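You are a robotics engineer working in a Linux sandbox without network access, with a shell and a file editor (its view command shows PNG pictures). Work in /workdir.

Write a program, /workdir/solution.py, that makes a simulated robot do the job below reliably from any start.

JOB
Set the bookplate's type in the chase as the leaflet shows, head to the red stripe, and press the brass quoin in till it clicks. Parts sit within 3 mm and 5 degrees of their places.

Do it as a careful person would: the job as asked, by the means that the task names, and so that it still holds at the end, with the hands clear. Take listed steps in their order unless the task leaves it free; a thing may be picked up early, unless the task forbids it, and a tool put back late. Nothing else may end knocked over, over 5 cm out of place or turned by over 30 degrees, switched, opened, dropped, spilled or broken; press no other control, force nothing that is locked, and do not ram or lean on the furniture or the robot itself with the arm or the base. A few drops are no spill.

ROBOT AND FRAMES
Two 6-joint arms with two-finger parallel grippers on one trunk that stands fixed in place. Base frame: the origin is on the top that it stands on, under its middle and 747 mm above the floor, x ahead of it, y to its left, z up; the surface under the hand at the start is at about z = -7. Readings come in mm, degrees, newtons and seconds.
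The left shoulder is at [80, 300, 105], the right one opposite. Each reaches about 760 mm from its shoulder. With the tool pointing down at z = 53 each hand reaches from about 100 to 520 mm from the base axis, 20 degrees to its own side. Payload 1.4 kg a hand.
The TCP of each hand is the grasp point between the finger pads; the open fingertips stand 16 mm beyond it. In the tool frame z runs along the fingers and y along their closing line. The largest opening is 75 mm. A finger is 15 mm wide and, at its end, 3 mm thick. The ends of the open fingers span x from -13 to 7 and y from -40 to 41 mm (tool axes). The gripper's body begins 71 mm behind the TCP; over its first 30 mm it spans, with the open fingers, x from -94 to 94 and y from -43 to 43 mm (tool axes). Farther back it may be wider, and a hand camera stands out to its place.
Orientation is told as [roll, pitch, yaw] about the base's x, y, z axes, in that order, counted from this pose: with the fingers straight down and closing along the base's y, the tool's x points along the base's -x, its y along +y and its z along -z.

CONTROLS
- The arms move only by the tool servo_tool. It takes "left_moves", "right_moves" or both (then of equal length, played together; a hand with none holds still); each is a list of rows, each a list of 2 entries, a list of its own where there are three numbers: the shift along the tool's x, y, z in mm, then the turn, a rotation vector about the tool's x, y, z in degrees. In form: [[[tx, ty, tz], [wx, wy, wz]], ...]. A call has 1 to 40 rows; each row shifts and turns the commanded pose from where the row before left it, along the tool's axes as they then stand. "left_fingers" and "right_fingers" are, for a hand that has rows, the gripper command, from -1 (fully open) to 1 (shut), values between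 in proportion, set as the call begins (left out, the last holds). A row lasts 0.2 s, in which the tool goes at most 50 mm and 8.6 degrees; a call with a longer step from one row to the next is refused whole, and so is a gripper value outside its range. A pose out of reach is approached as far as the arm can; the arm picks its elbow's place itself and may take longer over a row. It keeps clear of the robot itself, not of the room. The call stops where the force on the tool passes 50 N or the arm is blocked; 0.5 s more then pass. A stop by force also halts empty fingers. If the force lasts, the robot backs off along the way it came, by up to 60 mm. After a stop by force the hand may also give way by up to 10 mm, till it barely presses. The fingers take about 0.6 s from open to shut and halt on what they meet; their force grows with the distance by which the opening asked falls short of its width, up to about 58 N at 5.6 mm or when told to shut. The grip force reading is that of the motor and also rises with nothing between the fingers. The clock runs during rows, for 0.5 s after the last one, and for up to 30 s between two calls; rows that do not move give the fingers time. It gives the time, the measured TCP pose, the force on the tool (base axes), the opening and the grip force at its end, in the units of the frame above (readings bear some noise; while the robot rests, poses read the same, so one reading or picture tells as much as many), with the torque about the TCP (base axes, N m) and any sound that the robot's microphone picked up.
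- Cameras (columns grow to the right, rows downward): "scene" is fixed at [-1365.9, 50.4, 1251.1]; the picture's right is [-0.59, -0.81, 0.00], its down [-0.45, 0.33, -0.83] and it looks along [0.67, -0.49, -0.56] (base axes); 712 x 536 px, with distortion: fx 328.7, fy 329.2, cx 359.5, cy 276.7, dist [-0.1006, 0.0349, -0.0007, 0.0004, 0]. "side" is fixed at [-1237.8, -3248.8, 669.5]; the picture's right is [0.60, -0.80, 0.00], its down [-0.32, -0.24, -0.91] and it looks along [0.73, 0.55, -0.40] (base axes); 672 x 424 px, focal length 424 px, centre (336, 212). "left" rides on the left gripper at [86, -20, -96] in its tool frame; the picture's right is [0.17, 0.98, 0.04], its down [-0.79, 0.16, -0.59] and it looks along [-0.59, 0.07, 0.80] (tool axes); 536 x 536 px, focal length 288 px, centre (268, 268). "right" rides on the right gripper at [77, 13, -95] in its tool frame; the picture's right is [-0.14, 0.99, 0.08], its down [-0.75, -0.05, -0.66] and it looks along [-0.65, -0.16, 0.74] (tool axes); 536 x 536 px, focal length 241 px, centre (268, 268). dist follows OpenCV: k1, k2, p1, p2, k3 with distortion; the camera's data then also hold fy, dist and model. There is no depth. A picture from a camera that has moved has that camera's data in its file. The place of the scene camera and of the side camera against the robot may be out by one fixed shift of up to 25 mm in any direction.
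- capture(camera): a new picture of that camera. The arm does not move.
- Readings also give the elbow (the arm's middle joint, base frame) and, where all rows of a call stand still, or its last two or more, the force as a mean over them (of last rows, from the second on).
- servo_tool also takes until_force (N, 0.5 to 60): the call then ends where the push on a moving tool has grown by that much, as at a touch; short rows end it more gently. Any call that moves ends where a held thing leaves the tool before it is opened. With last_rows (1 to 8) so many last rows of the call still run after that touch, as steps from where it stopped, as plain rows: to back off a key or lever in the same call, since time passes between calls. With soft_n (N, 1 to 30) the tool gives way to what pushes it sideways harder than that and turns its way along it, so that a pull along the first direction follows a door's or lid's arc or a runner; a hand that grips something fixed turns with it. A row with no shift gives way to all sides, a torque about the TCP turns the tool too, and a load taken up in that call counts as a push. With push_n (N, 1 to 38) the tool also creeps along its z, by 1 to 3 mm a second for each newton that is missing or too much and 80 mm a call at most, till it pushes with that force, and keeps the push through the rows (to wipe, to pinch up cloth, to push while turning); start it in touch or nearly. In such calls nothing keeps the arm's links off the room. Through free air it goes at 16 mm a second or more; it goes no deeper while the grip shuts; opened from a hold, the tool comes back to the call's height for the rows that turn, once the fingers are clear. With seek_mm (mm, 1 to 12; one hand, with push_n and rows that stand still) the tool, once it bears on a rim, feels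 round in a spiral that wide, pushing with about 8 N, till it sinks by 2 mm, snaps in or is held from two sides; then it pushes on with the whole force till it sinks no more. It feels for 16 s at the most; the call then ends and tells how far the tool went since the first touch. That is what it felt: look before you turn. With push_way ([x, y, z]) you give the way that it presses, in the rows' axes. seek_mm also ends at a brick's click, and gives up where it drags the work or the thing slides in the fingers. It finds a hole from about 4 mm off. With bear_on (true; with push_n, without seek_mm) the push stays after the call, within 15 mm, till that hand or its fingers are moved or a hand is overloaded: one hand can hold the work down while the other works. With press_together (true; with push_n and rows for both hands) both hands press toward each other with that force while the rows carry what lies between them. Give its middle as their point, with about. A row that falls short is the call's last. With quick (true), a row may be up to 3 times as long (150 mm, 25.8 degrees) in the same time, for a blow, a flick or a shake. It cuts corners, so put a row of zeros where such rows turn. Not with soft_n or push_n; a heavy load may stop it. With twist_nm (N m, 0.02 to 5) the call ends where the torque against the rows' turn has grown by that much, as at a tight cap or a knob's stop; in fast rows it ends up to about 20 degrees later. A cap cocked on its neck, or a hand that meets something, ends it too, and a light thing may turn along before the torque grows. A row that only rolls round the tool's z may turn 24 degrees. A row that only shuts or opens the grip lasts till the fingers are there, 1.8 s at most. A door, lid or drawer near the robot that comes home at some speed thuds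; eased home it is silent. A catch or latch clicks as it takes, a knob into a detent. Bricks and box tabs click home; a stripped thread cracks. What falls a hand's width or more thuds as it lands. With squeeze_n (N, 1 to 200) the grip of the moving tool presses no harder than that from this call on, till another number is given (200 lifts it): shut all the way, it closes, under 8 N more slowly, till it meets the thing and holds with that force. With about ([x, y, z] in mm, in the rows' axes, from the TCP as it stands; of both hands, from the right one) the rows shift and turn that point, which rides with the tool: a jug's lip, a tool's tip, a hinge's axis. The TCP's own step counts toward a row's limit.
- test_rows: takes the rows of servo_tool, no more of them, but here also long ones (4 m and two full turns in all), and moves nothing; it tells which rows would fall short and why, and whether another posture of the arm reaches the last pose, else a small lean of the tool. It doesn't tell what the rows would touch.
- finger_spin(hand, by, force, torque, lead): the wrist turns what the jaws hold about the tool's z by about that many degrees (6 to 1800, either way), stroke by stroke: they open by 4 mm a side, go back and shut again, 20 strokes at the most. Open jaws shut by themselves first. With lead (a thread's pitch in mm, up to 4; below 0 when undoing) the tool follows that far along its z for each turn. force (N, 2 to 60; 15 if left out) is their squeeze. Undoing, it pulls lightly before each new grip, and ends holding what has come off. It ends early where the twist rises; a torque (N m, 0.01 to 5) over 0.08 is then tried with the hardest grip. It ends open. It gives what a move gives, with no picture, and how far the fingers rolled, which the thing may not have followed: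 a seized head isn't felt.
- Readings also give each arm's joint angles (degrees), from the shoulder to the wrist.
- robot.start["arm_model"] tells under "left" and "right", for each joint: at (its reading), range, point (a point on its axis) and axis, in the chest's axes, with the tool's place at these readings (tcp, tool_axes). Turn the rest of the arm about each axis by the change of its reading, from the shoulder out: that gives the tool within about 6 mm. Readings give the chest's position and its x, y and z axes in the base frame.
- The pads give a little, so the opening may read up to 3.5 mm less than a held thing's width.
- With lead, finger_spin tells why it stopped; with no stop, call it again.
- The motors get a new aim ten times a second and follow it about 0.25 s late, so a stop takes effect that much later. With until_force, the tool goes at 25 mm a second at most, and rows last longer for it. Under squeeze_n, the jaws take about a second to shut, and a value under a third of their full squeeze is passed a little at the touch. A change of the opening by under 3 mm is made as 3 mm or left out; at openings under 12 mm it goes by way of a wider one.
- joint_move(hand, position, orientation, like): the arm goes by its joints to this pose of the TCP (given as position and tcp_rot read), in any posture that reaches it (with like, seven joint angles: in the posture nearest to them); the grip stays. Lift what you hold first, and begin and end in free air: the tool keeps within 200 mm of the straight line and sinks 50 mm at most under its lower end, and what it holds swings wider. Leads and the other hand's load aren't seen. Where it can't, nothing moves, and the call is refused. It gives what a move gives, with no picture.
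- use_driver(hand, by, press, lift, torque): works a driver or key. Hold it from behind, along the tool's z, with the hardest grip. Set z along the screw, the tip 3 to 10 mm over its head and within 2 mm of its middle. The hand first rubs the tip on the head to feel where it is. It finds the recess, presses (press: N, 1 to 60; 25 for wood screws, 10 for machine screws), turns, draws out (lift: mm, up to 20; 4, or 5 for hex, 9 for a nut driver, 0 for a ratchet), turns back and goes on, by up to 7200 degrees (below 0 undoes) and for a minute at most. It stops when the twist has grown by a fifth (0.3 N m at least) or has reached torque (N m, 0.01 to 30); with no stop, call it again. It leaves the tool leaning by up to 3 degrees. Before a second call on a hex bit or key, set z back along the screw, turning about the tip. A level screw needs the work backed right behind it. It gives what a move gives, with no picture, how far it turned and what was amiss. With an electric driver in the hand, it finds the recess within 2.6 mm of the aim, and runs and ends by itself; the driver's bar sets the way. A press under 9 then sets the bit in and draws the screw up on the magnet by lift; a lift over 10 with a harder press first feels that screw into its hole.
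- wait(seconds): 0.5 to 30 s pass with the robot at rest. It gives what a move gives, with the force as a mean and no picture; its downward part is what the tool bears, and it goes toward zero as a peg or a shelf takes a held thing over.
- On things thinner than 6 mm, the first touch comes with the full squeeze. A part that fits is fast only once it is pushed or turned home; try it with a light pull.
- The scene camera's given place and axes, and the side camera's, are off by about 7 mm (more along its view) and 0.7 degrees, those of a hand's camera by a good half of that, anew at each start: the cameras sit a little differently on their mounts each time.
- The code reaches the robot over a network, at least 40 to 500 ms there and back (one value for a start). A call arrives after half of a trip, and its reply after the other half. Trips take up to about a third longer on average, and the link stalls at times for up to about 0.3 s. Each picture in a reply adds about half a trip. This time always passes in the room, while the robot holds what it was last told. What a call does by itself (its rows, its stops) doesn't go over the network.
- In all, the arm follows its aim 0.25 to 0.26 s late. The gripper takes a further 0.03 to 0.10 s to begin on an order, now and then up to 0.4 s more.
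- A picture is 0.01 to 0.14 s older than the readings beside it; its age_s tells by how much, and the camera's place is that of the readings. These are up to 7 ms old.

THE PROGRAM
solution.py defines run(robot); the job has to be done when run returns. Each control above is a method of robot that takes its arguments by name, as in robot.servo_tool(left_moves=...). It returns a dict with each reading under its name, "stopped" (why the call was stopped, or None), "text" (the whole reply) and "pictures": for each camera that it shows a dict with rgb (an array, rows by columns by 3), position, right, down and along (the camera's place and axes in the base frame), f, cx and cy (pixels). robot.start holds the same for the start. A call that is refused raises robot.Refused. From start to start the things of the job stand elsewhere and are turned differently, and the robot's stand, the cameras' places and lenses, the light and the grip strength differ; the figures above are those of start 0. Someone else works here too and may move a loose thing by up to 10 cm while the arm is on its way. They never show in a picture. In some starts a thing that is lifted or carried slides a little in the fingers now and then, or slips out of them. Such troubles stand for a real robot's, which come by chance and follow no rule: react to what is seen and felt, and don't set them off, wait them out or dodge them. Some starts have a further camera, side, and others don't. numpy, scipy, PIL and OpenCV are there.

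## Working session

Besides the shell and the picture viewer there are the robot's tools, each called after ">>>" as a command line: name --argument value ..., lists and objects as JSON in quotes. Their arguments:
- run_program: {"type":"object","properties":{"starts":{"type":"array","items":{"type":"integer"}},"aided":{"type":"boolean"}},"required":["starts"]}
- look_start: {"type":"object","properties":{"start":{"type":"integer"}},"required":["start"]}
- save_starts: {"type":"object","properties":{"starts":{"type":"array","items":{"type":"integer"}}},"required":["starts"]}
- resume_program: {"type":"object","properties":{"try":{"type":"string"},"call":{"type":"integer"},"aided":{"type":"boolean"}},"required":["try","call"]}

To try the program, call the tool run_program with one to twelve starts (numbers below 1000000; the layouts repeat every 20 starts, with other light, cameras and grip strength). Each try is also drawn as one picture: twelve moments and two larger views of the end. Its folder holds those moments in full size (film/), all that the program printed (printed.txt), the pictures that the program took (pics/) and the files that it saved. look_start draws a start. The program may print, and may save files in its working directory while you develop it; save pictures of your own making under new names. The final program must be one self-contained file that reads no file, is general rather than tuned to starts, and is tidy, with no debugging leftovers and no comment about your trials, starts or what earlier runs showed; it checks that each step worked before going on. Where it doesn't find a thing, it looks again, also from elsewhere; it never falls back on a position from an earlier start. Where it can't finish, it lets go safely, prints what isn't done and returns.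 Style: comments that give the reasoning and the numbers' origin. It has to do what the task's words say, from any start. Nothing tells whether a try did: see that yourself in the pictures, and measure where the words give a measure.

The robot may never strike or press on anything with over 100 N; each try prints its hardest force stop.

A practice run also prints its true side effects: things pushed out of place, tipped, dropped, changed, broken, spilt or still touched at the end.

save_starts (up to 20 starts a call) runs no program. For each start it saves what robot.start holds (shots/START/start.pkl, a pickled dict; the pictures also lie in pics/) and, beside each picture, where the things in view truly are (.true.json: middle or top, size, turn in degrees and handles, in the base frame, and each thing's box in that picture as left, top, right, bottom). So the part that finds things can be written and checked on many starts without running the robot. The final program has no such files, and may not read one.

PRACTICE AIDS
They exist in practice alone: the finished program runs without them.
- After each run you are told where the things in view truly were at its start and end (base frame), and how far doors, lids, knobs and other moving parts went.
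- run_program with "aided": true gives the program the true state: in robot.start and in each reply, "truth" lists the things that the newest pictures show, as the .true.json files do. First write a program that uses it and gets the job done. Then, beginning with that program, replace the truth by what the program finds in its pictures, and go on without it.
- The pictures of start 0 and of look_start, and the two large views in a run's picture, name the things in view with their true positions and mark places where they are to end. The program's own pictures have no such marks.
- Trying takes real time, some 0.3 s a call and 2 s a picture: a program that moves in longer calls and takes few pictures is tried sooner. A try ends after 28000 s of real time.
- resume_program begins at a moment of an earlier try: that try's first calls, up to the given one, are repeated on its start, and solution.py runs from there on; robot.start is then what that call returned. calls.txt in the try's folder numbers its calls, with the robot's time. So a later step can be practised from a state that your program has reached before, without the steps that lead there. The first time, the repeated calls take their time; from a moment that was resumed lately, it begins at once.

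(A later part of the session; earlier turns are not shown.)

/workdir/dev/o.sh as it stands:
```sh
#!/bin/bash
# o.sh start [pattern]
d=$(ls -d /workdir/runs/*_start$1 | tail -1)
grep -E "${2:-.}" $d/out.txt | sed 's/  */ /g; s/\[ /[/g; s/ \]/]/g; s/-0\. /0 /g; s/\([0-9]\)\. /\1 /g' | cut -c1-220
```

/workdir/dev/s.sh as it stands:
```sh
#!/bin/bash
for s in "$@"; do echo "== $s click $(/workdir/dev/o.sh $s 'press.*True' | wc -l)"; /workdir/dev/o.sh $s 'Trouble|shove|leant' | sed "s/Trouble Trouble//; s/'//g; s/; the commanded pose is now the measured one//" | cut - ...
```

>>> run_program --starts '[4002,4003,4008,4009,4010,4011,4012,4013,4014,4018,4019,4021]'

```text
start 4002: the program ran to its end; ended at 787 s after 490 calls; force stops 0; side effects: none; picture: runs/035_start4002/film.png
truly, at the start (base frame, mm): type chase middle [357.0, -32.0, 10.0], turned 167.0 degrees; star block middle [367.0, 95.0, 10.0], turned 162.0 degrees; letter e block middle [445.0, -280.0, 10.0], turned -85.0 degrees; letter x block middle [333.0, 321.0, 10.0], turned -74.0 degrees; star block middle [246.0, -159.0, 10.0], turned -38.0 degrees; letter l block middle [525.0, 222.0, 10.0], turned 178.0 degrees; letter i block middle [234.0, 73.0, 10.0], turned 155.0 degrees; letter b block middle [285.0, 189.0, 10.0], turned 78.0 degrees; letter r block middle [481.0, -328.0, 10.0], turned 8.0 degrees; letter s block middle [531.0, 322.0, 10.0], turned 65.0 degrees; metal furniture bar middle [299.0, -248.0, 8.0], turned -103.0 degrees; spring quoin middle [407.0, -201.0, 6.0], turned -51.0 degrees; letter f block middle [447.0, 259.0, 15.0], turned -102.0 degrees; letter p block middle [397.0, 192.0, 11.0], turned -45.0 degrees; linen cloth middle [224.0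, -435.0, 19.0], its own corners [[198.0, -420.0, -1.0], [110.0, -482.0, 15.0], [322.0, -505.0, -1.0], [266.0, -380.0, -1.0]], 25% lying open; marble bookend middle [511.0, 512.0, 66.0], turned 145.0 degrees
truly, at the end (base frame, mm): type chase middle [357.0, -32.0, 10.0], turned 167.0 degrees; star block middle [307.0, -59.0, 21.0], turned 167.0 degrees; letter e block middle [336.0, -66.0, 21.0], turned 167.0 degrees; letter x block middle [361.0, -72.0, 21.0], turned 167.0 degrees; star block middle [392.0, -79.0, 21.0], turned -13.0 degrees; letter l block middle [309.0, -16.0, 21.0], turned 167.0 degrees; letter i block middle [392.0, -36.0, 21.0], turned 167.0 degrees; letter b block middle [346.0, -25.0, 21.0], turned 167.0 degrees; letter r block middle [372.0, -31.0, 21.0], turned 167.0 degrees; letter i block middle [327.0, -20.0, 21.0], turned -13.0 degrees; letter s block middle [409.0, -40.0, 21.0], turned 167.0 degrees; wooden reglet middle [354.0, -48.0, 19.0], turned -13.0 degrees; metal furniture bar middle [365.0, -3.0, 19.0], turned -13.0 degrees; spring quoin middle [368.0, 14.0, 26.0], turned -13.0 degrees; linen cloth middle [224.0, -435.0, 19.0], its own corners [[198.0, -420.0, -1.0], [110.0, -482.0, 15.0], [322.0, -505.0, -1.0], [266.0, -380.0, -1.0]], 25% lying open; marble bookend middle [511.0, 512.0, 66.0], turned 145.0 degrees
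The star clings to a finger and is stripped off.
Looking again, because the I is not where it was.

start 4003: the program ran to its end; ended at 901 s after 547 calls; force stops 0; side effects: none; picture: runs/035_start4003/film.png
truly, at the start (base frame, mm): type chase middle [197.0, 12.0, 3.0], turned -92.0 degrees; star block middle [328.0, 270.0, 3.0], turned -92.0 degrees; letter e block middle [365.0, 200.0, 3.0], turned 38.0 degrees; letter x block middle [277.0, -394.0, 3.0], turned -109.0 degrees; star block middle [443.0, 15.0, 3.0], turned 93.0 degrees; letter l block middle [481.0, 117.0, 3.0], turned 159.0 degrees; letter i block middle [439.0, -114.0, 3.0], turned -57.0 degrees; letter b block middle [227.0, 154.0, 3.0], turned -175.0 degrees; letter r block middle [316.0, -219.0, 3.0], turned 66.0 degrees; letter i block middle [228.0, -276.0, 3.0], turned 98.0 degrees; letter s block middle [232.0, 250.0, 3.0], turned -127.0 degrees; wooden reglet middle [380.0, -416.0, 1.0], turned -144.0 degrees; metal furniture bar middle [389.0, -94.0, 1.0], turned 71.0 degrees; spring quoin middle [233.0, -167.0, -1.0], turned -175.0 degrees; letter f block middle [313.0, 168.0, 3.0], turned -121.0 degrees; letter p block middle [419.0, 72.0, 6.0], turned -83.0 degrees
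truly, at the end (base frame, mm): type chase middle [197.0, 12.0, 3.0], turned -92.0 degrees; star block middle [240.0, 58.0, 15.0], turned 88.0 degrees; letter e block middle [238.0, -3.0, 15.0], turned -92.0 degrees; letter x block middle [239.0, 24.0, 15.0], turned -92.0 degrees; star block middle [237.0, -35.0, 15.0], turned 88.0 degrees; letter l block middle [191.0, -41.0, 15.0], turned -92.0 degrees; letter i block middle [192.0, -22.0, 15.0], turned 88.0 degrees; letter b block middle [192.0, -1.0, 15.0], turned -92.0 degrees; letter r block middle [193.0, 28.0, 15.0], turned -92.0 degrees; letter i block middle [194.0, 50.0, 15.0], turned -92.0 degrees; letter s block middle [195.0, 69.0, 15.0], turned -92.0 degrees; wooden reglet middle [216.0, 12.0, 13.0], turned -92.0 degrees; metal furniture bar middle [166.0, 14.0, 13.0], turned 88.0 degrees; spring quoin middle [147.0, 14.0, 21.0], turned 88.0 degrees; letter f block middle [313.0, 168.0, 3.0], turned -121.0 degrees; linen cloth middle [242.0, -552.0, 12.0], its own corners [[215.0, -539.0, -9.0], [133.0, -608.0, 7.0], [346.0, -614.0, -9.0], [280.0, -493.0, -9.0]], 25% lying open
The star clings to a finger and is stripped off.
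The star clings to a finger and is stripped off.
The star clings to a finger and is stripped off.
Looking again, because the reglet is not where it was.
Looking again, because the reglet is not where it was.
Looking again, because the reglet is not where it was.
The S clings to a finger and is stripped off.
The S clings to a finger and is stripped off.
The S clings to a finger and is stripped off.
The B clings to a finger and is stripped off.
The B clings to a finger and is stripped off.
The B clings to a finger and is stripped off.
The L clings to a finger and is stripped off.

start 4008: the program ran to its end; ended at 903 s after 572 calls; force stops 0; side effects: none; picture: runs/035_start4008/film.png
truly, at the start (base frame, mm): type chase middle [355.0, -144.0, 7.0], turned 1.0 degrees; star block middle [362.0, -386.0, 6.0], turned -71.0 degrees; letter i block middle [353.0, 255.0, 6.0], turned 92.0 degrees; letter b block middle [418.0, 181.0, 6.0], turned 120.0 degrees; wooden reglet middle [229.0, -394.0, 5.0], turned 3.0 degrees; metal furniture bar middle [178.0, -45.0, 5.0], turned -57.0 degrees; spring quoin middle [425.0, -311.0, 3.0], turned -71.0 degrees; letter p block middle [445.0, 130.0, 7.0], turned -148.0 degrees; linen cloth middle [316.0, -533.0, 16.0], its own corners [[287.0, -524.0, -4.0], [217.0, -606.0, 12.0], [428.0, -577.0, -4.0], [343.0, -469.0, -4.0]], 25% lying open; bookplate leaflet middle [591.0, 15.0, 118.0], turned -98.0 degrees
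truly, at the end (base frame, mm): type chase middle [355.0, -144.0, 7.0], turned 1.0 degrees; star block middle [312.0, -109.0, 17.0], turned -179.0 degrees; letter e block middle [367.0, -107.0, 17.0], turned 1.0 degrees; letter x block middle [343.0, -108.0, 17.0], turned 1.0 degrees; star block middle [396.0, -107.0, 17.0], turned 1.0 degrees; letter l block middle [404.0, -147.0, 17.0], turned 1.0 degrees; letter i block middle [322.0, -149.0, 17.0], turned -179.0 degrees; letter b block middle [368.0, -148.0, 17.0], turned 1.0 degrees; letter r block middle [342.0, -149.0, 17.0], turned 1.0 degrees; letter i block middle [387.0, -148.0, 17.0], turned 1.0 degrees; letter s block middle [305.0, -150.0, 17.0], turned 1.0 degrees; wooden reglet middle [354.0, -128.0, 15.0], turned 1.0 degrees; metal furniture bar middle [355.0, -173.0, 15.0], turned -179.0 degrees; spring quoin middle [356.0, -189.0, 22.0], turned -179.0 degrees; linen cloth middle [316.0, -533.0, 16.0], its own corners [[287.0, -524.0, -4.0], [217.0, -606.0, 12.0], [428.0, -577.0, -4.0], [343.0, -469.0, -4.0]], 25% lying open
Looking again, because the S is not where it was.
The R clings to a finger and is stripped off.
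The R clings to a finger and is stripped off.
The R clings to a finger and is stripped off.

start 4009: the program ran to its end; ended at 770 s after 436 calls; force stops 0; side effects: none; picture: runs/035_start4009/film.png
truly, at the start (base frame, mm): type chase middle [397.0, 37.0, 8.0], turned -96.0 degrees; star block middle [417.0, 192.0, 8.0], turned 59.0 degrees; letter e block middle [321.0, 249.0, 8.0], turned -39.0 degrees; letter x block middle [484.0, 320.0, 8.0], turned 26.0 degrees; star block middle [532.0, -240.0, 8.0], turned -34.0 degrees; letter l block middle [271.0, 350.0, 8.0], turned 30.0 degrees; letter i block middle [332.0, 416.0, 8.0], turned 168.0 degrees; letter b block middle [405.0, 444.0, 8.0], turned -126.0 degrees; letter r block middle [510.0, 155.0, 8.0], turned -50.0 degrees; letter i block middle [230.0, 137.0, 8.0], turned -164.0 degrees; letter s block middle [219.0, -11.0, 8.0], turned 99.0 degrees; wooden reglet middle [152.0, -144.0, 6.0], turned 40.0 degrees; metal furniture bar middle [382.0, -139.0, 6.0], turned 37.0 degrees; spring quoin middle [295.0, -234.0, 4.0], turned -107.0 degrees; letter f block middle [416.0, 322.0, 8.0], turned -100.0 degrees; letter p block middle [437.0, 259.0, 8.0], turned -117.0 degrees
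truly, at the end (base frame, mm): type chase middle [397.0, 37.0, 8.0], turned -96.0 degrees; star block middle [440.0, 77.0, 18.0], turned -96.0 degrees; letter e block middle [434.0, 20.0, 18.0], turned -96.0 degrees; letter x block middle [436.0, 45.0, 18.0], turned -96.0 degrees; star block middle [431.0, -10.0, 18.0], turned 84.0 degrees; letter l block middle [388.0, -13.0, 18.0], turned -96.0 degrees; letter i block middle [390.0, 5.0, 18.0], turned 84.0 degrees; letter b block middle [392.0, 24.0, 18.0], turned -96.0 degrees; letter r block middle [394.0, 51.0, 18.0], turned -96.0 degrees; letter i block middle [397.0, 72.0, 18.0], turned 84.0 degrees; letter s block middle [398.0, 89.0, 18.0], turned -96.0 degrees; wooden reglet middle [414.0, 36.0, 17.0], turned 84.0 degrees; metal furniture bar middle [368.0, 40.0, 17.0], turned 84.0 degrees; spring quoin middle [351.0, 42.0, 24.0], turned -96.0 degrees; linen cloth middle [269.0, -377.0, 17.0], its own corners [[242.0, -364.0, -3.0], [158.0, -431.0, 13.0], [371.0, -441.0, -3.0], [307.0, -319.0, -3.0]], 25% lying open; glue bottle middle [156.0, 512.0, 84.0], turned 146.0 degrees

start 4010: the program ran to its end; ended at 905 s after 517 calls; force stops 0; side effects: none; picture: runs/035_start4010/film.png
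truly, at the start (base frame, mm): type chase middle [337.0, -7.0, 3.0], turned -77.0 degrees; star block middle [397.0, 249.0, 3.0], turned -9.0 degrees; letter e block middle [402.0, -150.0, 3.0], turned 84.0 degrees; letter x block middle [122.0, -146.0, 3.0], turned 117.0 degrees; star block middle [449.0, 206.0, 3.0], turned 170.0 degrees; letter l block middle [279.0, 349.0, 3.0], turned 43.0 degrees; letter i block middle [434.0, 311.0, 3.0], turned 46.0 degrees; letter b block middle [284.0, 261.0, 3.0], turned -158.0 degrees; letter r block middle [467.0, 76.0, 3.0], turned 11.0 degrees; letter i block middle [170.0, -217.0, 3.0], turned -172.0 degrees; letter s block middle [303.0, 115.0, 3.0], turned 138.0 degrees; wooden reglet middle [140.0, -79.0, 1.0], turned 177.0 degrees; metal furniture bar middle [375.0, -302.0, 1.0], turned 14.0 degrees; spring quoin middle [370.0, -221.0, -1.0], turned 21.0 degrees; letter f block middle [331.0, 201.0, 3.0], turned -33.0 degrees; letter p block middle [386.0, 165.0, 2.0], turned -66.0 degrees
truly, at the end (base frame, mm): type chase middle [337.0, -7.0, 3.0], turned -77.0 degrees; star block middle [384.0, -41.0, 14.0], turned -77.0 degrees; letter e block middle [377.0, -11.0, 14.0], turned -77.0 degrees; letter x block middle [372.0, 14.0, 14.0], turned -77.0 degrees; star block middle [365.0, 45.0, 14.0], turned 103.0 degrees; letter l block middle [344.0, -57.0, 14.0], turned -77.0 degrees; letter i block middle [325.0, 26.0, 14.0], turned -77.0 degrees; letter b block middle [336.0, -21.0, 14.0], turned -77.0 degrees; letter r block middle [330.0, 6.0, 14.0], turned -77.0 degrees; letter i block middle [340.0, -40.0, 14.0], turned 103.0 degrees; letter s block middle [321.0, 43.0, 14.0], turned -77.0 degrees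; wooden reglet middle [354.0, -3.0, 12.0], turned -77.0 degrees; metal furniture bar middle [308.0, -14.0, 12.0], turned 103.0 degrees; spring quoin middle [291.0, -17.0, 19.0], turned 103.0 degrees; glue bottle middle [240.0, 510.0, 79.0], turned 125.0 degrees; letter f block middle [331.0, 201.0, 3.0], turned -33.0 degrees

start 4011: the program ran to its end; ended at 985 s after 556 calls; force stops 0; side effects: none; picture: runs/035_start4011/film.png
truly, at the start (base frame, mm): type chase middle [302.0, -68.0, 4.0], turned 8.0 degrees; letter e block middle [94.0, -170.0, 3.0], turned 27.0 degrees; letter x block middle [241.0, 80.0, 3.0], turned 49.0 degrees; star block middle [451.0, -164.0, 3.0], turned -17.0 degrees; letter l block middle [218.0, -266.0, 3.0], turned 148.0 degrees; letter i block middle [365.0, 381.0, 3.0], turned -114.0 degrees; letter b block middle [310.0, 311.0, 3.0], turned 12.0 degrees; letter r block middle [400.0, 117.0, 3.0], turned -147.0 degrees; letter i block middle [241.0, 412.0, 3.0], turned 22.0 degrees; letter s block middle [191.0, 165.0, 3.0], turned 19.0 degrees; wooden reglet middle [101.0, 19.0, 2.0], turned -86.0 degrees; metal furniture bar middle [450.0, -294.0, 2.0], turned 54.0 degrees; spring quoin middle [445.0, -40.0, 0.0], turned -85.0 degrees; letter p block middle [385.0, 245.0, 2.0], turned -123.0 degrees; linen cloth middle [362.0, -457.0, 12.0], its own corners [[332.0, -451.0, -8.0], [272.0, -540.0, 7.0], [478.0, -488.0, -8.0], [382.0, -390.0, -8.0]], 25% lying open; letter f block middle [236.0, 203.0, 8.0], turned -62.0 degrees
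truly, at the end (base frame, mm): type chase middle [302.0, -68.0, 4.0], turned 8.0 degrees; star block middle [249.0, -34.0, 15.0], turned -172.0 degrees; letter e block middle [310.0, -25.0, 15.0], turned 8.0 degrees; letter x block middle [283.0, -29.0, 15.0], turned 8.0 degrees; star block middle [343.0, -21.0, 15.0], turned 8.0 degrees; letter l block middle [357.0, -65.0, 15.0], turned 8.0 degrees; letter i block middle [266.0, -78.0, 15.0], turned -172.0 degrees; letter r block middle [288.0, -75.0, 15.0], turned 8.0 degrees; letter i block middle [338.0, -68.0, 15.0], turned -172.0 degrees; letter s block middle [247.0, -81.0, 15.0], turned -172.0 degrees; wooden reglet middle [299.0, -50.0, 14.0], turned -172.0 degrees; metal furniture bar middle [307.0, -100.0, 14.0], turned 8.0 degrees; letter f block middle [236.0, 203.0, 8.0], turned -62.0 degrees; linen cloth middle [362.0, -457.0, 12.0], its own corners [[332.0, -451.0, -8.0], [272.0, -540.0, 7.0], [478.0, -488.0, -8.0], [382.0, -390.0, -8.0]], 25% lying open; letter p block middle [385.0, 245.0, 2.0], turned -123.0 degrees; glue bottle middle [344.0, 562.0, 79.0], turned 47.0 degrees
Looking again, because the star is not where it was.
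Looking again, because the I is not where it was.
The R clings to a finger and is stripped off.
The R clings to a finger and is stripped off.
The R clings to a finger and is stripped off.
Looking again, because the I is not where it was.

start 4012: the program ran to its end; ended at 791 s after 497 calls; force stops 0; side effects: none; picture: runs/035_start4012/film.png
truly, at the start (base frame, mm): type chase middle [353.0, -40.0, 6.0], turned 38.0 degrees; star block middle [333.0, -268.0, 6.0], turned 169.0 degrees; letter e block middle [219.0, 157.0, 6.0], turned 55.0 degrees; letter x block middle [324.0, 289.0, 6.0], turned -163.0 degrees; star block middle [398.0, 274.0, 6.0], turned -107.0 degrees; letter l block middle [392.0, 181.0, 6.0], turned 79.0 degrees; letter i block middle [457.0, 324.0, 6.0], turned 40.0 degrees; letter b block middle [219.0, 227.0, 6.0], turned 71.0 degrees; letter r block middle [197.0, -152.0, 6.0], turned 159.0 degrees; letter i block middle [119.0, 105.0, 6.0], turned 24.0 degrees; letter s block middle [360.0, -202.0, 6.0], turned -126.0 degrees; wooden reglet middle [363.0, -406.0, 4.0], turned 150.0 degrees; metal furniture bar middle [131.0, 1.0, 4.0], turned -29.0 degrees; spring quoin middle [513.0, -305.0, 3.0], turned -42.0 degrees; letter f block middle [327.0, 214.0, 7.0], turned -50.0 degrees; letter p block middle [425.0, 119.0, 6.0], turned -131.0 degrees
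truly, at the end (base frame, mm): type chase middle [353.0, -40.0, 6.0], turned 38.0 degrees; star block middle [298.0, -37.0, 16.0], turned -142.0 degrees; letter e block middle [341.0, -4.0, 16.0], turned 38.0 degrees; letter x block middle [322.0, -19.0, 16.0], turned 38.0 degrees; star block middle [363.0, 13.0, 16.0], turned -142.0 degrees; letter l block middle [393.0, -14.0, 16.0], turned 38.0 degrees; letter i block middle [329.0, -64.0, 16.0], turned 38.0 degrees; letter b block middle [365.0, -36.0, 16.0], turned 38.0 degrees; letter r block middle [345.0, -51.0, 16.0], turned 38.0 degrees; letter i block middle [380.0, -25.0, 16.0], turned -142.0 degrees; letter s block middle [317.0, -74.0, 16.0], turned 38.0 degrees; wooden reglet middle [343.0, -28.0, 15.0], turned 38.0 degrees; metal furniture bar middle [370.0, -62.0, 15.0], turned -142.0 degrees; spring quoin middle [380.0, -75.0, 21.0], turned -142.0 degrees; glue bottle middle [210.0, -501.0, 83.0], turned 168.0 degrees; letter f block middle [327.0, 214.0, 7.0], turned -50.0 degrees
Looking again, because the star is not where it was.
The S clings to a finger and is stripped off.
The S clings to a finger and is stripped off.
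The S clings to a finger and is stripped off.

start 4013: the program ran to its end; ended at 771 s after 514 calls; force stops 0; side effects: none; picture: runs/035_start4013/film.png
truly, at the start (base frame, mm): type chase middle [359.0, -9.0, 9.0], turned -175.0 degrees; star block middle [412.0, 381.0, 9.0], turned -100.0 degrees; letter e block middle [265.0, -219.0, 9.0], turned -172.0 degrees; letter x block middle [79.0, 142.0, 9.0], turned -123.0 degrees; star block middle [381.0, -193.0, 9.0], turned 135.0 degrees; letter l block middle [161.0, 310.0, 9.0], turned -58.0 degrees; letter i block middle [275.0, 266.0, 9.0], turned -17.0 degrees; letter b block middle [146.0, 41.0, 9.0], turned 156.0 degrees; letter r block middle [203.0, 250.0, 9.0], turned -81.0 degrees; letter i block middle [562.0, -231.0, 9.0], turned 102.0 degrees; letter s block middle [165.0, -216.0, 9.0], turned -85.0 degrees; wooden reglet middle [444.0, -238.0, 7.0], turned -170.0 degrees; metal furniture bar middle [516.0, -327.0, 7.0], turned 155.0 degrees; spring quoin middle [331.0, -359.0, 5.0], turned -8.0 degrees; letter p block middle [378.0, 193.0, 8.0], turned -47.0 degrees; letter f block middle [311.0, 159.0, 8.0], turned -62.0 degrees
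truly, at the end (base frame, mm): type chase middle [359.0, -9.0, 9.0], turned -175.0 degrees; star block middle [317.0, -53.0, 21.0], turned -175.0 degrees; letter e block middle [349.0, -51.0, 21.0], turned -175.0 degrees; letter x block middle [376.0, -48.0, 21.0], turned -175.0 degrees; star block middle [410.0, -45.0, 21.0], turned -175.0 degrees; letter l block middle [305.0, -9.0, 21.0], turned -175.0 degrees; letter i block middle [396.0, -1.0, 21.0], turned 5.0 degrees; letter b block middle [345.0, -5.0, 21.0], turned -175.0 degrees; letter r block middle [374.0, -3.0, 21.0], turned -175.0 degrees; letter i block middle [324.0, -7.0, 21.0], turned -175.0 degrees; letter s block middle [415.0, 1.0, 21.0], turned -175.0 degrees; wooden reglet middle [361.0, -27.0, 19.0], turned -175.0 degrees; metal furniture bar middle [357.0, 23.0, 19.0], turned -175.0 degrees; spring quoin middle [355.0, 41.0, 27.0], turned 5.0 degrees; letter f block middle [311.0, 159.0, 8.0], turned -62.0 degrees; letter p block middle [378.0, 193.0, 8.0], turned -47.0 degrees
The L clings to a finger and is stripped off.
The L clings to a finger and is stripped off.
The L clings to a finger and is stripped off.

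start 4014: the program ran to its end; ended at 987 s after 556 calls; force stops 0; side effects: none; picture: runs/035_start4014/film.png
truly, at the start (base frame, mm): type chase middle [361.0, -59.0, 3.0], turned 179.0 degrees; star block middle [359.0, 353.0, 2.0], turned 41.0 degrees; letter e block middle [309.0, 201.0, 2.0], turned 73.0 degrees; letter x block middle [185.0, -239.0, 2.0], turned 45.0 degrees; star block middle [380.0, 109.0, 2.0], turned 89.0 degrees; letter b block middle [240.0, 82.0, 2.0], turned 141.0 degrees; letter r block middle [244.0, 139.0, 2.0], turned 83.0 degrees; letter s block middle [421.0, 457.0, 2.0], turned -107.0 degrees; wooden reglet middle [402.0, -292.0, 1.0], turned 18.0 degrees; metal furniture bar middle [288.0, -246.0, 1.0], turned 98.0 degrees; spring quoin middle [491.0, -199.0, -1.0], turned -129.0 degrees; letter f block middle [321.0, 306.0, 7.0], turned -118.0 degrees; letter p block middle [391.0, 227.0, 3.0], turned -99.0 degrees; linen cloth middle [276.0, -432.0, 12.0], its own corners [[247.0, -421.0, -8.0], [171.0, -495.0, 7.0], [383.0, -486.0, -8.0], [309.0, -371.0, -8.0]], 25% lying open; bookplate leaflet middle [604.0, 86.0, 132.0], turned -97.0 degrees; sample book leaflet middle [536.0, 337.0, -223.0], turned -72.0 degrees
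truly, at the end (base frame, mm): type chase middle [361.0, -59.0, 3.0], turned 179.0 degrees; star block middle [404.0, -98.0, 13.0], turned 179.0 degrees; star block middle [318.0, -97.0, 13.0], turned -1.0 degrees; letter b block middle [349.0, -55.0, 13.0], turned 179.0 degrees; wooden reglet middle [362.0, -76.0, 12.0], turned -1.0 degrees; metal furniture bar middle [362.0, -30.0, 12.0], turned 179.0 degrees; spring quoin middle [361.0, -13.0, 19.0], turned 179.0 degrees; linen cloth middle [276.0, -432.0, 12.0], its own corners [[247.0, -421.0, -8.0], [171.0, -495.0, 7.0], [383.0, -486.0, -8.0], [309.0, -371.0, -8.0]], 25% lying open
Looking again, because the E is not where it was.
Looking again, because the R is not where it was.

start 4018: the program ran to its end; ended at 913 s after 499 calls; force stops 0; side effects: none; picture: runs/035_start4018/film.png
truly, at the start (base frame, mm): type chase middle [342.0, -20.0, 3.0], turned -175.0 degrees; star block middle [367.0, 260.0, 2.0], turned 16.0 degrees; letter x block middle [184.0, 439.0, 2.0], turned 16.0 degrees; star block middle [328.0, 145.0, 2.0], turned -115.0 degrees; letter l block middle [387.0, 340.0, 2.0], turned -14.0 degrees; letter b block middle [313.0, 306.0, 2.0], turned -151.0 degrees; letter i block middle [497.0, -229.0, 2.0], turned -13.0 degrees; letter s block middle [114.0, -122.0, 2.0], turned -161.0 degrees; wooden reglet middle [258.0, -311.0, 1.0], turned 178.0 degrees; metal furniture bar middle [289.0, -255.0, 1.0], turned 0.0 degrees; spring quoin middle [418.0, -255.0, -1.0], turned -88.0 degrees; letter p block middle [392.0, 203.0, 5.0], turned -174.0 degrees; letter f block middle [288.0, 254.0, 1.0], turned -86.0 degrees; linen cloth middle [327.0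, -458.0, 11.0], its own corners [[298.0, -451.0, -9.0], [232.0, -535.0, 7.0], [441.0, -496.0, -9.0], [351.0, -392.0, -9.0]], 25% lying open; glue bottle middle [603.0, -346.0, 78.0], turned 38.0 degrees; bookplate leaflet middle [581.0, 69.0, 133.0], turned -83.0 degrees
truly, at the end (base frame, mm): type chase middle [342.0, -21.0, 3.0], turned -175.0 degrees; star block middle [392.0, -56.0, 14.0], turned 5.0 degrees; letter e block middle [332.0, -62.0, 14.0], turned -175.0 degrees; letter x block middle [359.0, -59.0, 14.0], turned -175.0 degrees; star block middle [301.0, -64.0, 14.0], turned 5.0 degrees; letter l block middle [289.0, -21.0, 14.0], turned -175.0 degrees; letter i block middle [379.0, -13.0, 14.0], turned 5.0 degrees; letter b block middle [329.0, -17.0, 14.0], turned -175.0 degrees; letter r block middle [357.0, -15.0, 14.0], turned -175.0 degrees; letter i block middle [308.0, -19.0, 14.0], turned 5.0 degrees; letter s block middle [397.0, -11.0, 14.0], turned -175.0 degrees; wooden reglet middle [345.0, -38.0, 12.0], turned -175.0 degrees; metal furniture bar middle [340.0, 10.0, 12.0], turned 5.0 degrees; spring quoin middle [338.0, 29.0, 20.0], turned 5.0 degrees; linen cloth middle [327.0, -458.0, 11.0], its own corners [[298.0, -451.0, -9.0], [232.0, -535.0, 7.0], [441.0, -496.0, -9.0], [351.0, -392.0, -9.0]], 25% lying open; glue bottle middle [603.0, -346.0, 78.0], turned 38.0 degrees
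Looking again, because the star is not where it was.
Looking again, because the I is not where it was.
The L clings to a finger and is stripped off.
The L clings to a finger and is stripped off.

start 4019: the program ran to its end; ended at 805 s after 478 calls; force stops 0; side effects: none; picture: runs/035_start4019/film.png
truly, at the start (base frame, mm): type chase middle [295.0, -48.0, 11.0], turned -85.0 degrees; letter e block middle [302.0, -348.0, 11.0], turned 63.0 degrees; star block middle [322.0, 232.0, 11.0], turned 70.0 degrees; letter i block middle [384.0, -313.0, 11.0], turned 161.0 degrees; letter b block middle [346.0, 285.0, 11.0], turned -57.0 degrees; letter s block middle [448.0, 323.0, 11.0], turned 88.0 degrees; wooden reglet middle [134.0, -111.0, 9.0], turned -100.0 degrees; metal furniture bar middle [362.0, -240.0, 9.0], turned -10.0 degrees; spring quoin middle [254.0, -401.0, 7.0], turned -175.0 degrees; letter p block middle [388.0, 128.0, 10.0], turned -123.0 degrees; linen cloth middle [265.0, -529.0, 20.0], its own corners [[237.0, -518.0, 0.0], [161.0, -594.0, 16.0], [373.0, -581.0, 0.0], [297.0, -467.0, 0.0]], 25% lying open; bookplate leaflet middle [574.0, -17.0, 138.0], turned -94.0 degrees
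truly, at the end (base frame, mm): type chase middle [296.0, -48.0, 11.0], turned -85.0 degrees; star block middle [329.0, -2.0, 21.0], turned -85.0 degrees; letter e block middle [334.0, -57.0, 21.0], turned -85.0 degrees; letter x block middle [332.0, -33.0, 21.0], turned -85.0 degrees; star block middle [337.0, -87.0, 21.0], turned -85.0 degrees; letter i block middle [288.0, -14.0, 21.0], turned -85.0 degrees; letter b block middle [293.0, -61.0, 21.0], turned -85.0 degrees; letter r block middle [290.0, -35.0, 21.0], turned -85.0 degrees; letter s block middle [287.0, 2.0, 21.0], turned -85.0 degrees; wooden reglet middle [312.0, -46.0, 20.0], turned -85.0 degrees; metal furniture bar middle [267.0, -50.0, 20.0], turned 95.0 degrees; linen cloth middle [265.0, -529.0, 20.0], its own corners [[237.0, -518.0, 0.0], [161.0, -594.0, 16.0], [373.0, -581.0, 0.0], [297.0, -467.0, 0.0]], 25% lying open
Looking again, because the E is not where it was.

start 4021: the program ran to its end; ended at 1061 s after 572 calls; force stops 0; side effects: none; picture: runs/035_start4021/film.png
truly, at the start (base frame, mm): type chase middle [168.0, -9.0, 2.0], turned -88.0 degrees; star block middle [444.0, -257.0, 1.0], turned -143.0 degrees; letter b block middle [340.0, 376.0, 1.0], turned -21.0 degrees; letter r block middle [369.0, 104.0, 1.0], turned -114.0 degrees; letter s block middle [395.0, -222.0, 1.0], turned -27.0 degrees; metal furniture bar middle [270.0, -197.0, 0.0], turned -83.0 degrees; spring quoin middle [381.0, -138.0, -2.0], turned 153.0 degrees; letter p block middle [382.0, 273.0, 7.0], turned -109.0 degrees; marble bookend middle [477.0, -435.0, 58.0], turned -49.0 degrees; bookplate leaflet middle [535.0, 175.0, 127.0], turned -90.0 degrees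; glue bottle middle [503.0, -156.0, 78.0], turned 106.0 degrees; linen cloth middle [259.0, -368.0, 11.0], its own corners [[230.0, -359.0, -9.0], [159.0, -439.0, 7.0], [370.0, -414.0, -9.0], [287.0, -305.0, -9.0]], 25% lying open; sample book leaflet middle [427.0, 352.0, -228.0], turned -100.0 degrees; wall shelf leaflet middle [428.0, -153.0, -228.0], turned -81.0 degrees
truly, at the end (base frame, mm): type chase middle [168.0, -9.0, 2.0], turned -88.0 degrees; star block middle [205.0, -50.0, 12.0], turned -88.0 degrees; letter e block middle [204.0, -20.0, 12.0], turned -88.0 degrees; letter x block middle [204.0, 4.0, 12.0], turned -88.0 degrees; star block middle [203.0, 34.0, 12.0], turned -88.0 degrees; letter l block middle [165.0, -57.0, 12.0], turned -88.0 degrees; letter i block middle [165.0, -40.0, 12.0], turned 92.0 degrees; letter b block middle [164.0, -21.0, 12.0], turned -88.0 degrees; letter r block middle [164.0, 4.0, 12.0], turned -88.0 degrees; letter i block middle [163.0, 24.0, 12.0], turned -88.0 degrees; letter s block middle [163.0, 40.0, 12.0], turned -88.0 degrees; wooden reglet middle [184.0, -8.0, 10.0], turned 92.0 degrees; metal furniture bar middle [140.0, -9.0, 10.0], turned 92.0 degrees; spring quoin middle [124.0, -10.0, 17.0], turned -89.0 degrees; linen cloth middle [259.0, -368.0, 11.0], its own corners [[230.0, -359.0, -9.0], [159.0, -439.0, 7.0], [370.0, -414.0, -9.0], [287.0, -305.0, -9.0]], 25% lying open; marble bookend middle [477.0, -435.0, 58.0], turned -49.0 degrees
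Looking again, because the X is not where it was.
The I clings to a finger and is stripped off.
The I clings to a finger and is stripped off.
The I clings to a finger and is stripped off.
The quoin clings to a finger and is stripped off.
```

```bash
cd /workdir && bash dev/s.sh 4002 4003 4008 4009 4010 4011 4012 4013 4014 4018 4019 4021; python3 - <<'EOF'
import glob,numpy as np,collections
D=collections.defaultdict(list)
for f in glob.glob('runs/035_*/out.txt'):
    for l in open(f):
        w=l.split()
        if len(w)>2 and w[2]=='cling': D[w[3] if len(w[3])>2 and w[3]!='star' else 'block'].append(list(map(float,w[4:7])))
for k,v in D.items():
    v=np.array(v);print(k,len(v),'along',np.percentile(v[:,0],[0,50,95,100]),'left',np.percentile(v[:,1],[0,5,50,100]),'diff',np.sort(v[:,0]-v[:,1])[-4:].round(2),'risen',np.percentile(v[:,2],[0,50,100]))
EOF
```

```text
== 4002 click 1
247 415 (the I is not where it was) [advance, bring_on, see_loose]
== 4003 click 1
150 266 (the reglet is not where it was) [advance, bring_on, see_loose]
163 297 (the reglet is not where it was) [advance, bring_on, see_loose]
176 328 (the reglet is not where it was) [advance, bring_on, see_loose]
183 347 shove reglet 5.16 4.97
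187 358 shove reglet 5.16 4.97
== 4008 click 1
 79 149 shove E inf 4.04
 82 161 shove E inf 4.02
235 397 (the S is not where it was) [advance, bring_on, see_loose]
== 4009 click 1
== 4010 click 1
== 4011 click 1
 36 94 (the star is not where it was) [advance, bring_on, see_loose]
238 451 (the I is not where it was) [advance, bring_on, see_loose]
358 658 (the I is not where it was) [advance, bring_on, see_loose]
== 4012 click 1
 36 85 (the star is not where it was) [advance, bring_on, see_loose]
== 4013 click 1
== 4014 click 1
115 231 (the E is not where it was) [advance, bring_on, see_loose]
309 564 (the R is not where it was) [advance, bring_on, see_loose]
== 4018 click 1
 36 96 (the star is not where it was) [advance, bring_on, see_loose]
307 574 (the I is not where it was) [advance, bring_on, see_loose]
== 4019 click 1
100 191 (the E is not where it was) [advance, bring_on, see_loose]
== 4021 click 1
 78 179 (the X is not where it was) [advance, bring_on, see_loose]
block 186 along [0.16   0.305  0.6075 0.72  ] left [0.19 0.25 0.58 0.85] diff [0.35 0.36 0.37 0.38] risen [5.1  7.87 9.91]
reglet 15 along [0.62  0.75  0.863 0.87 ] left [0.68 0.75 0.84 0.96] diff [-0.03 -0.01  0.06  0.07] risen [6.32 7.79 8.5 ]
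bar 12 along [0.49   0.655  0.8415 0.88  ] left [0.76  0.771 0.85  0.98 ] diff [-0.12 -0.1  -0.06 -0.06] risen [6.9   7.985 8.61 ]
quoin 30 along [0.21  0.45  0.704 0.75 ] left [0.25  0.318 0.535 0.84 ] diff [0.1  0.11 0.12 0.17] risen [6.63  8.035 9.21 ]
```

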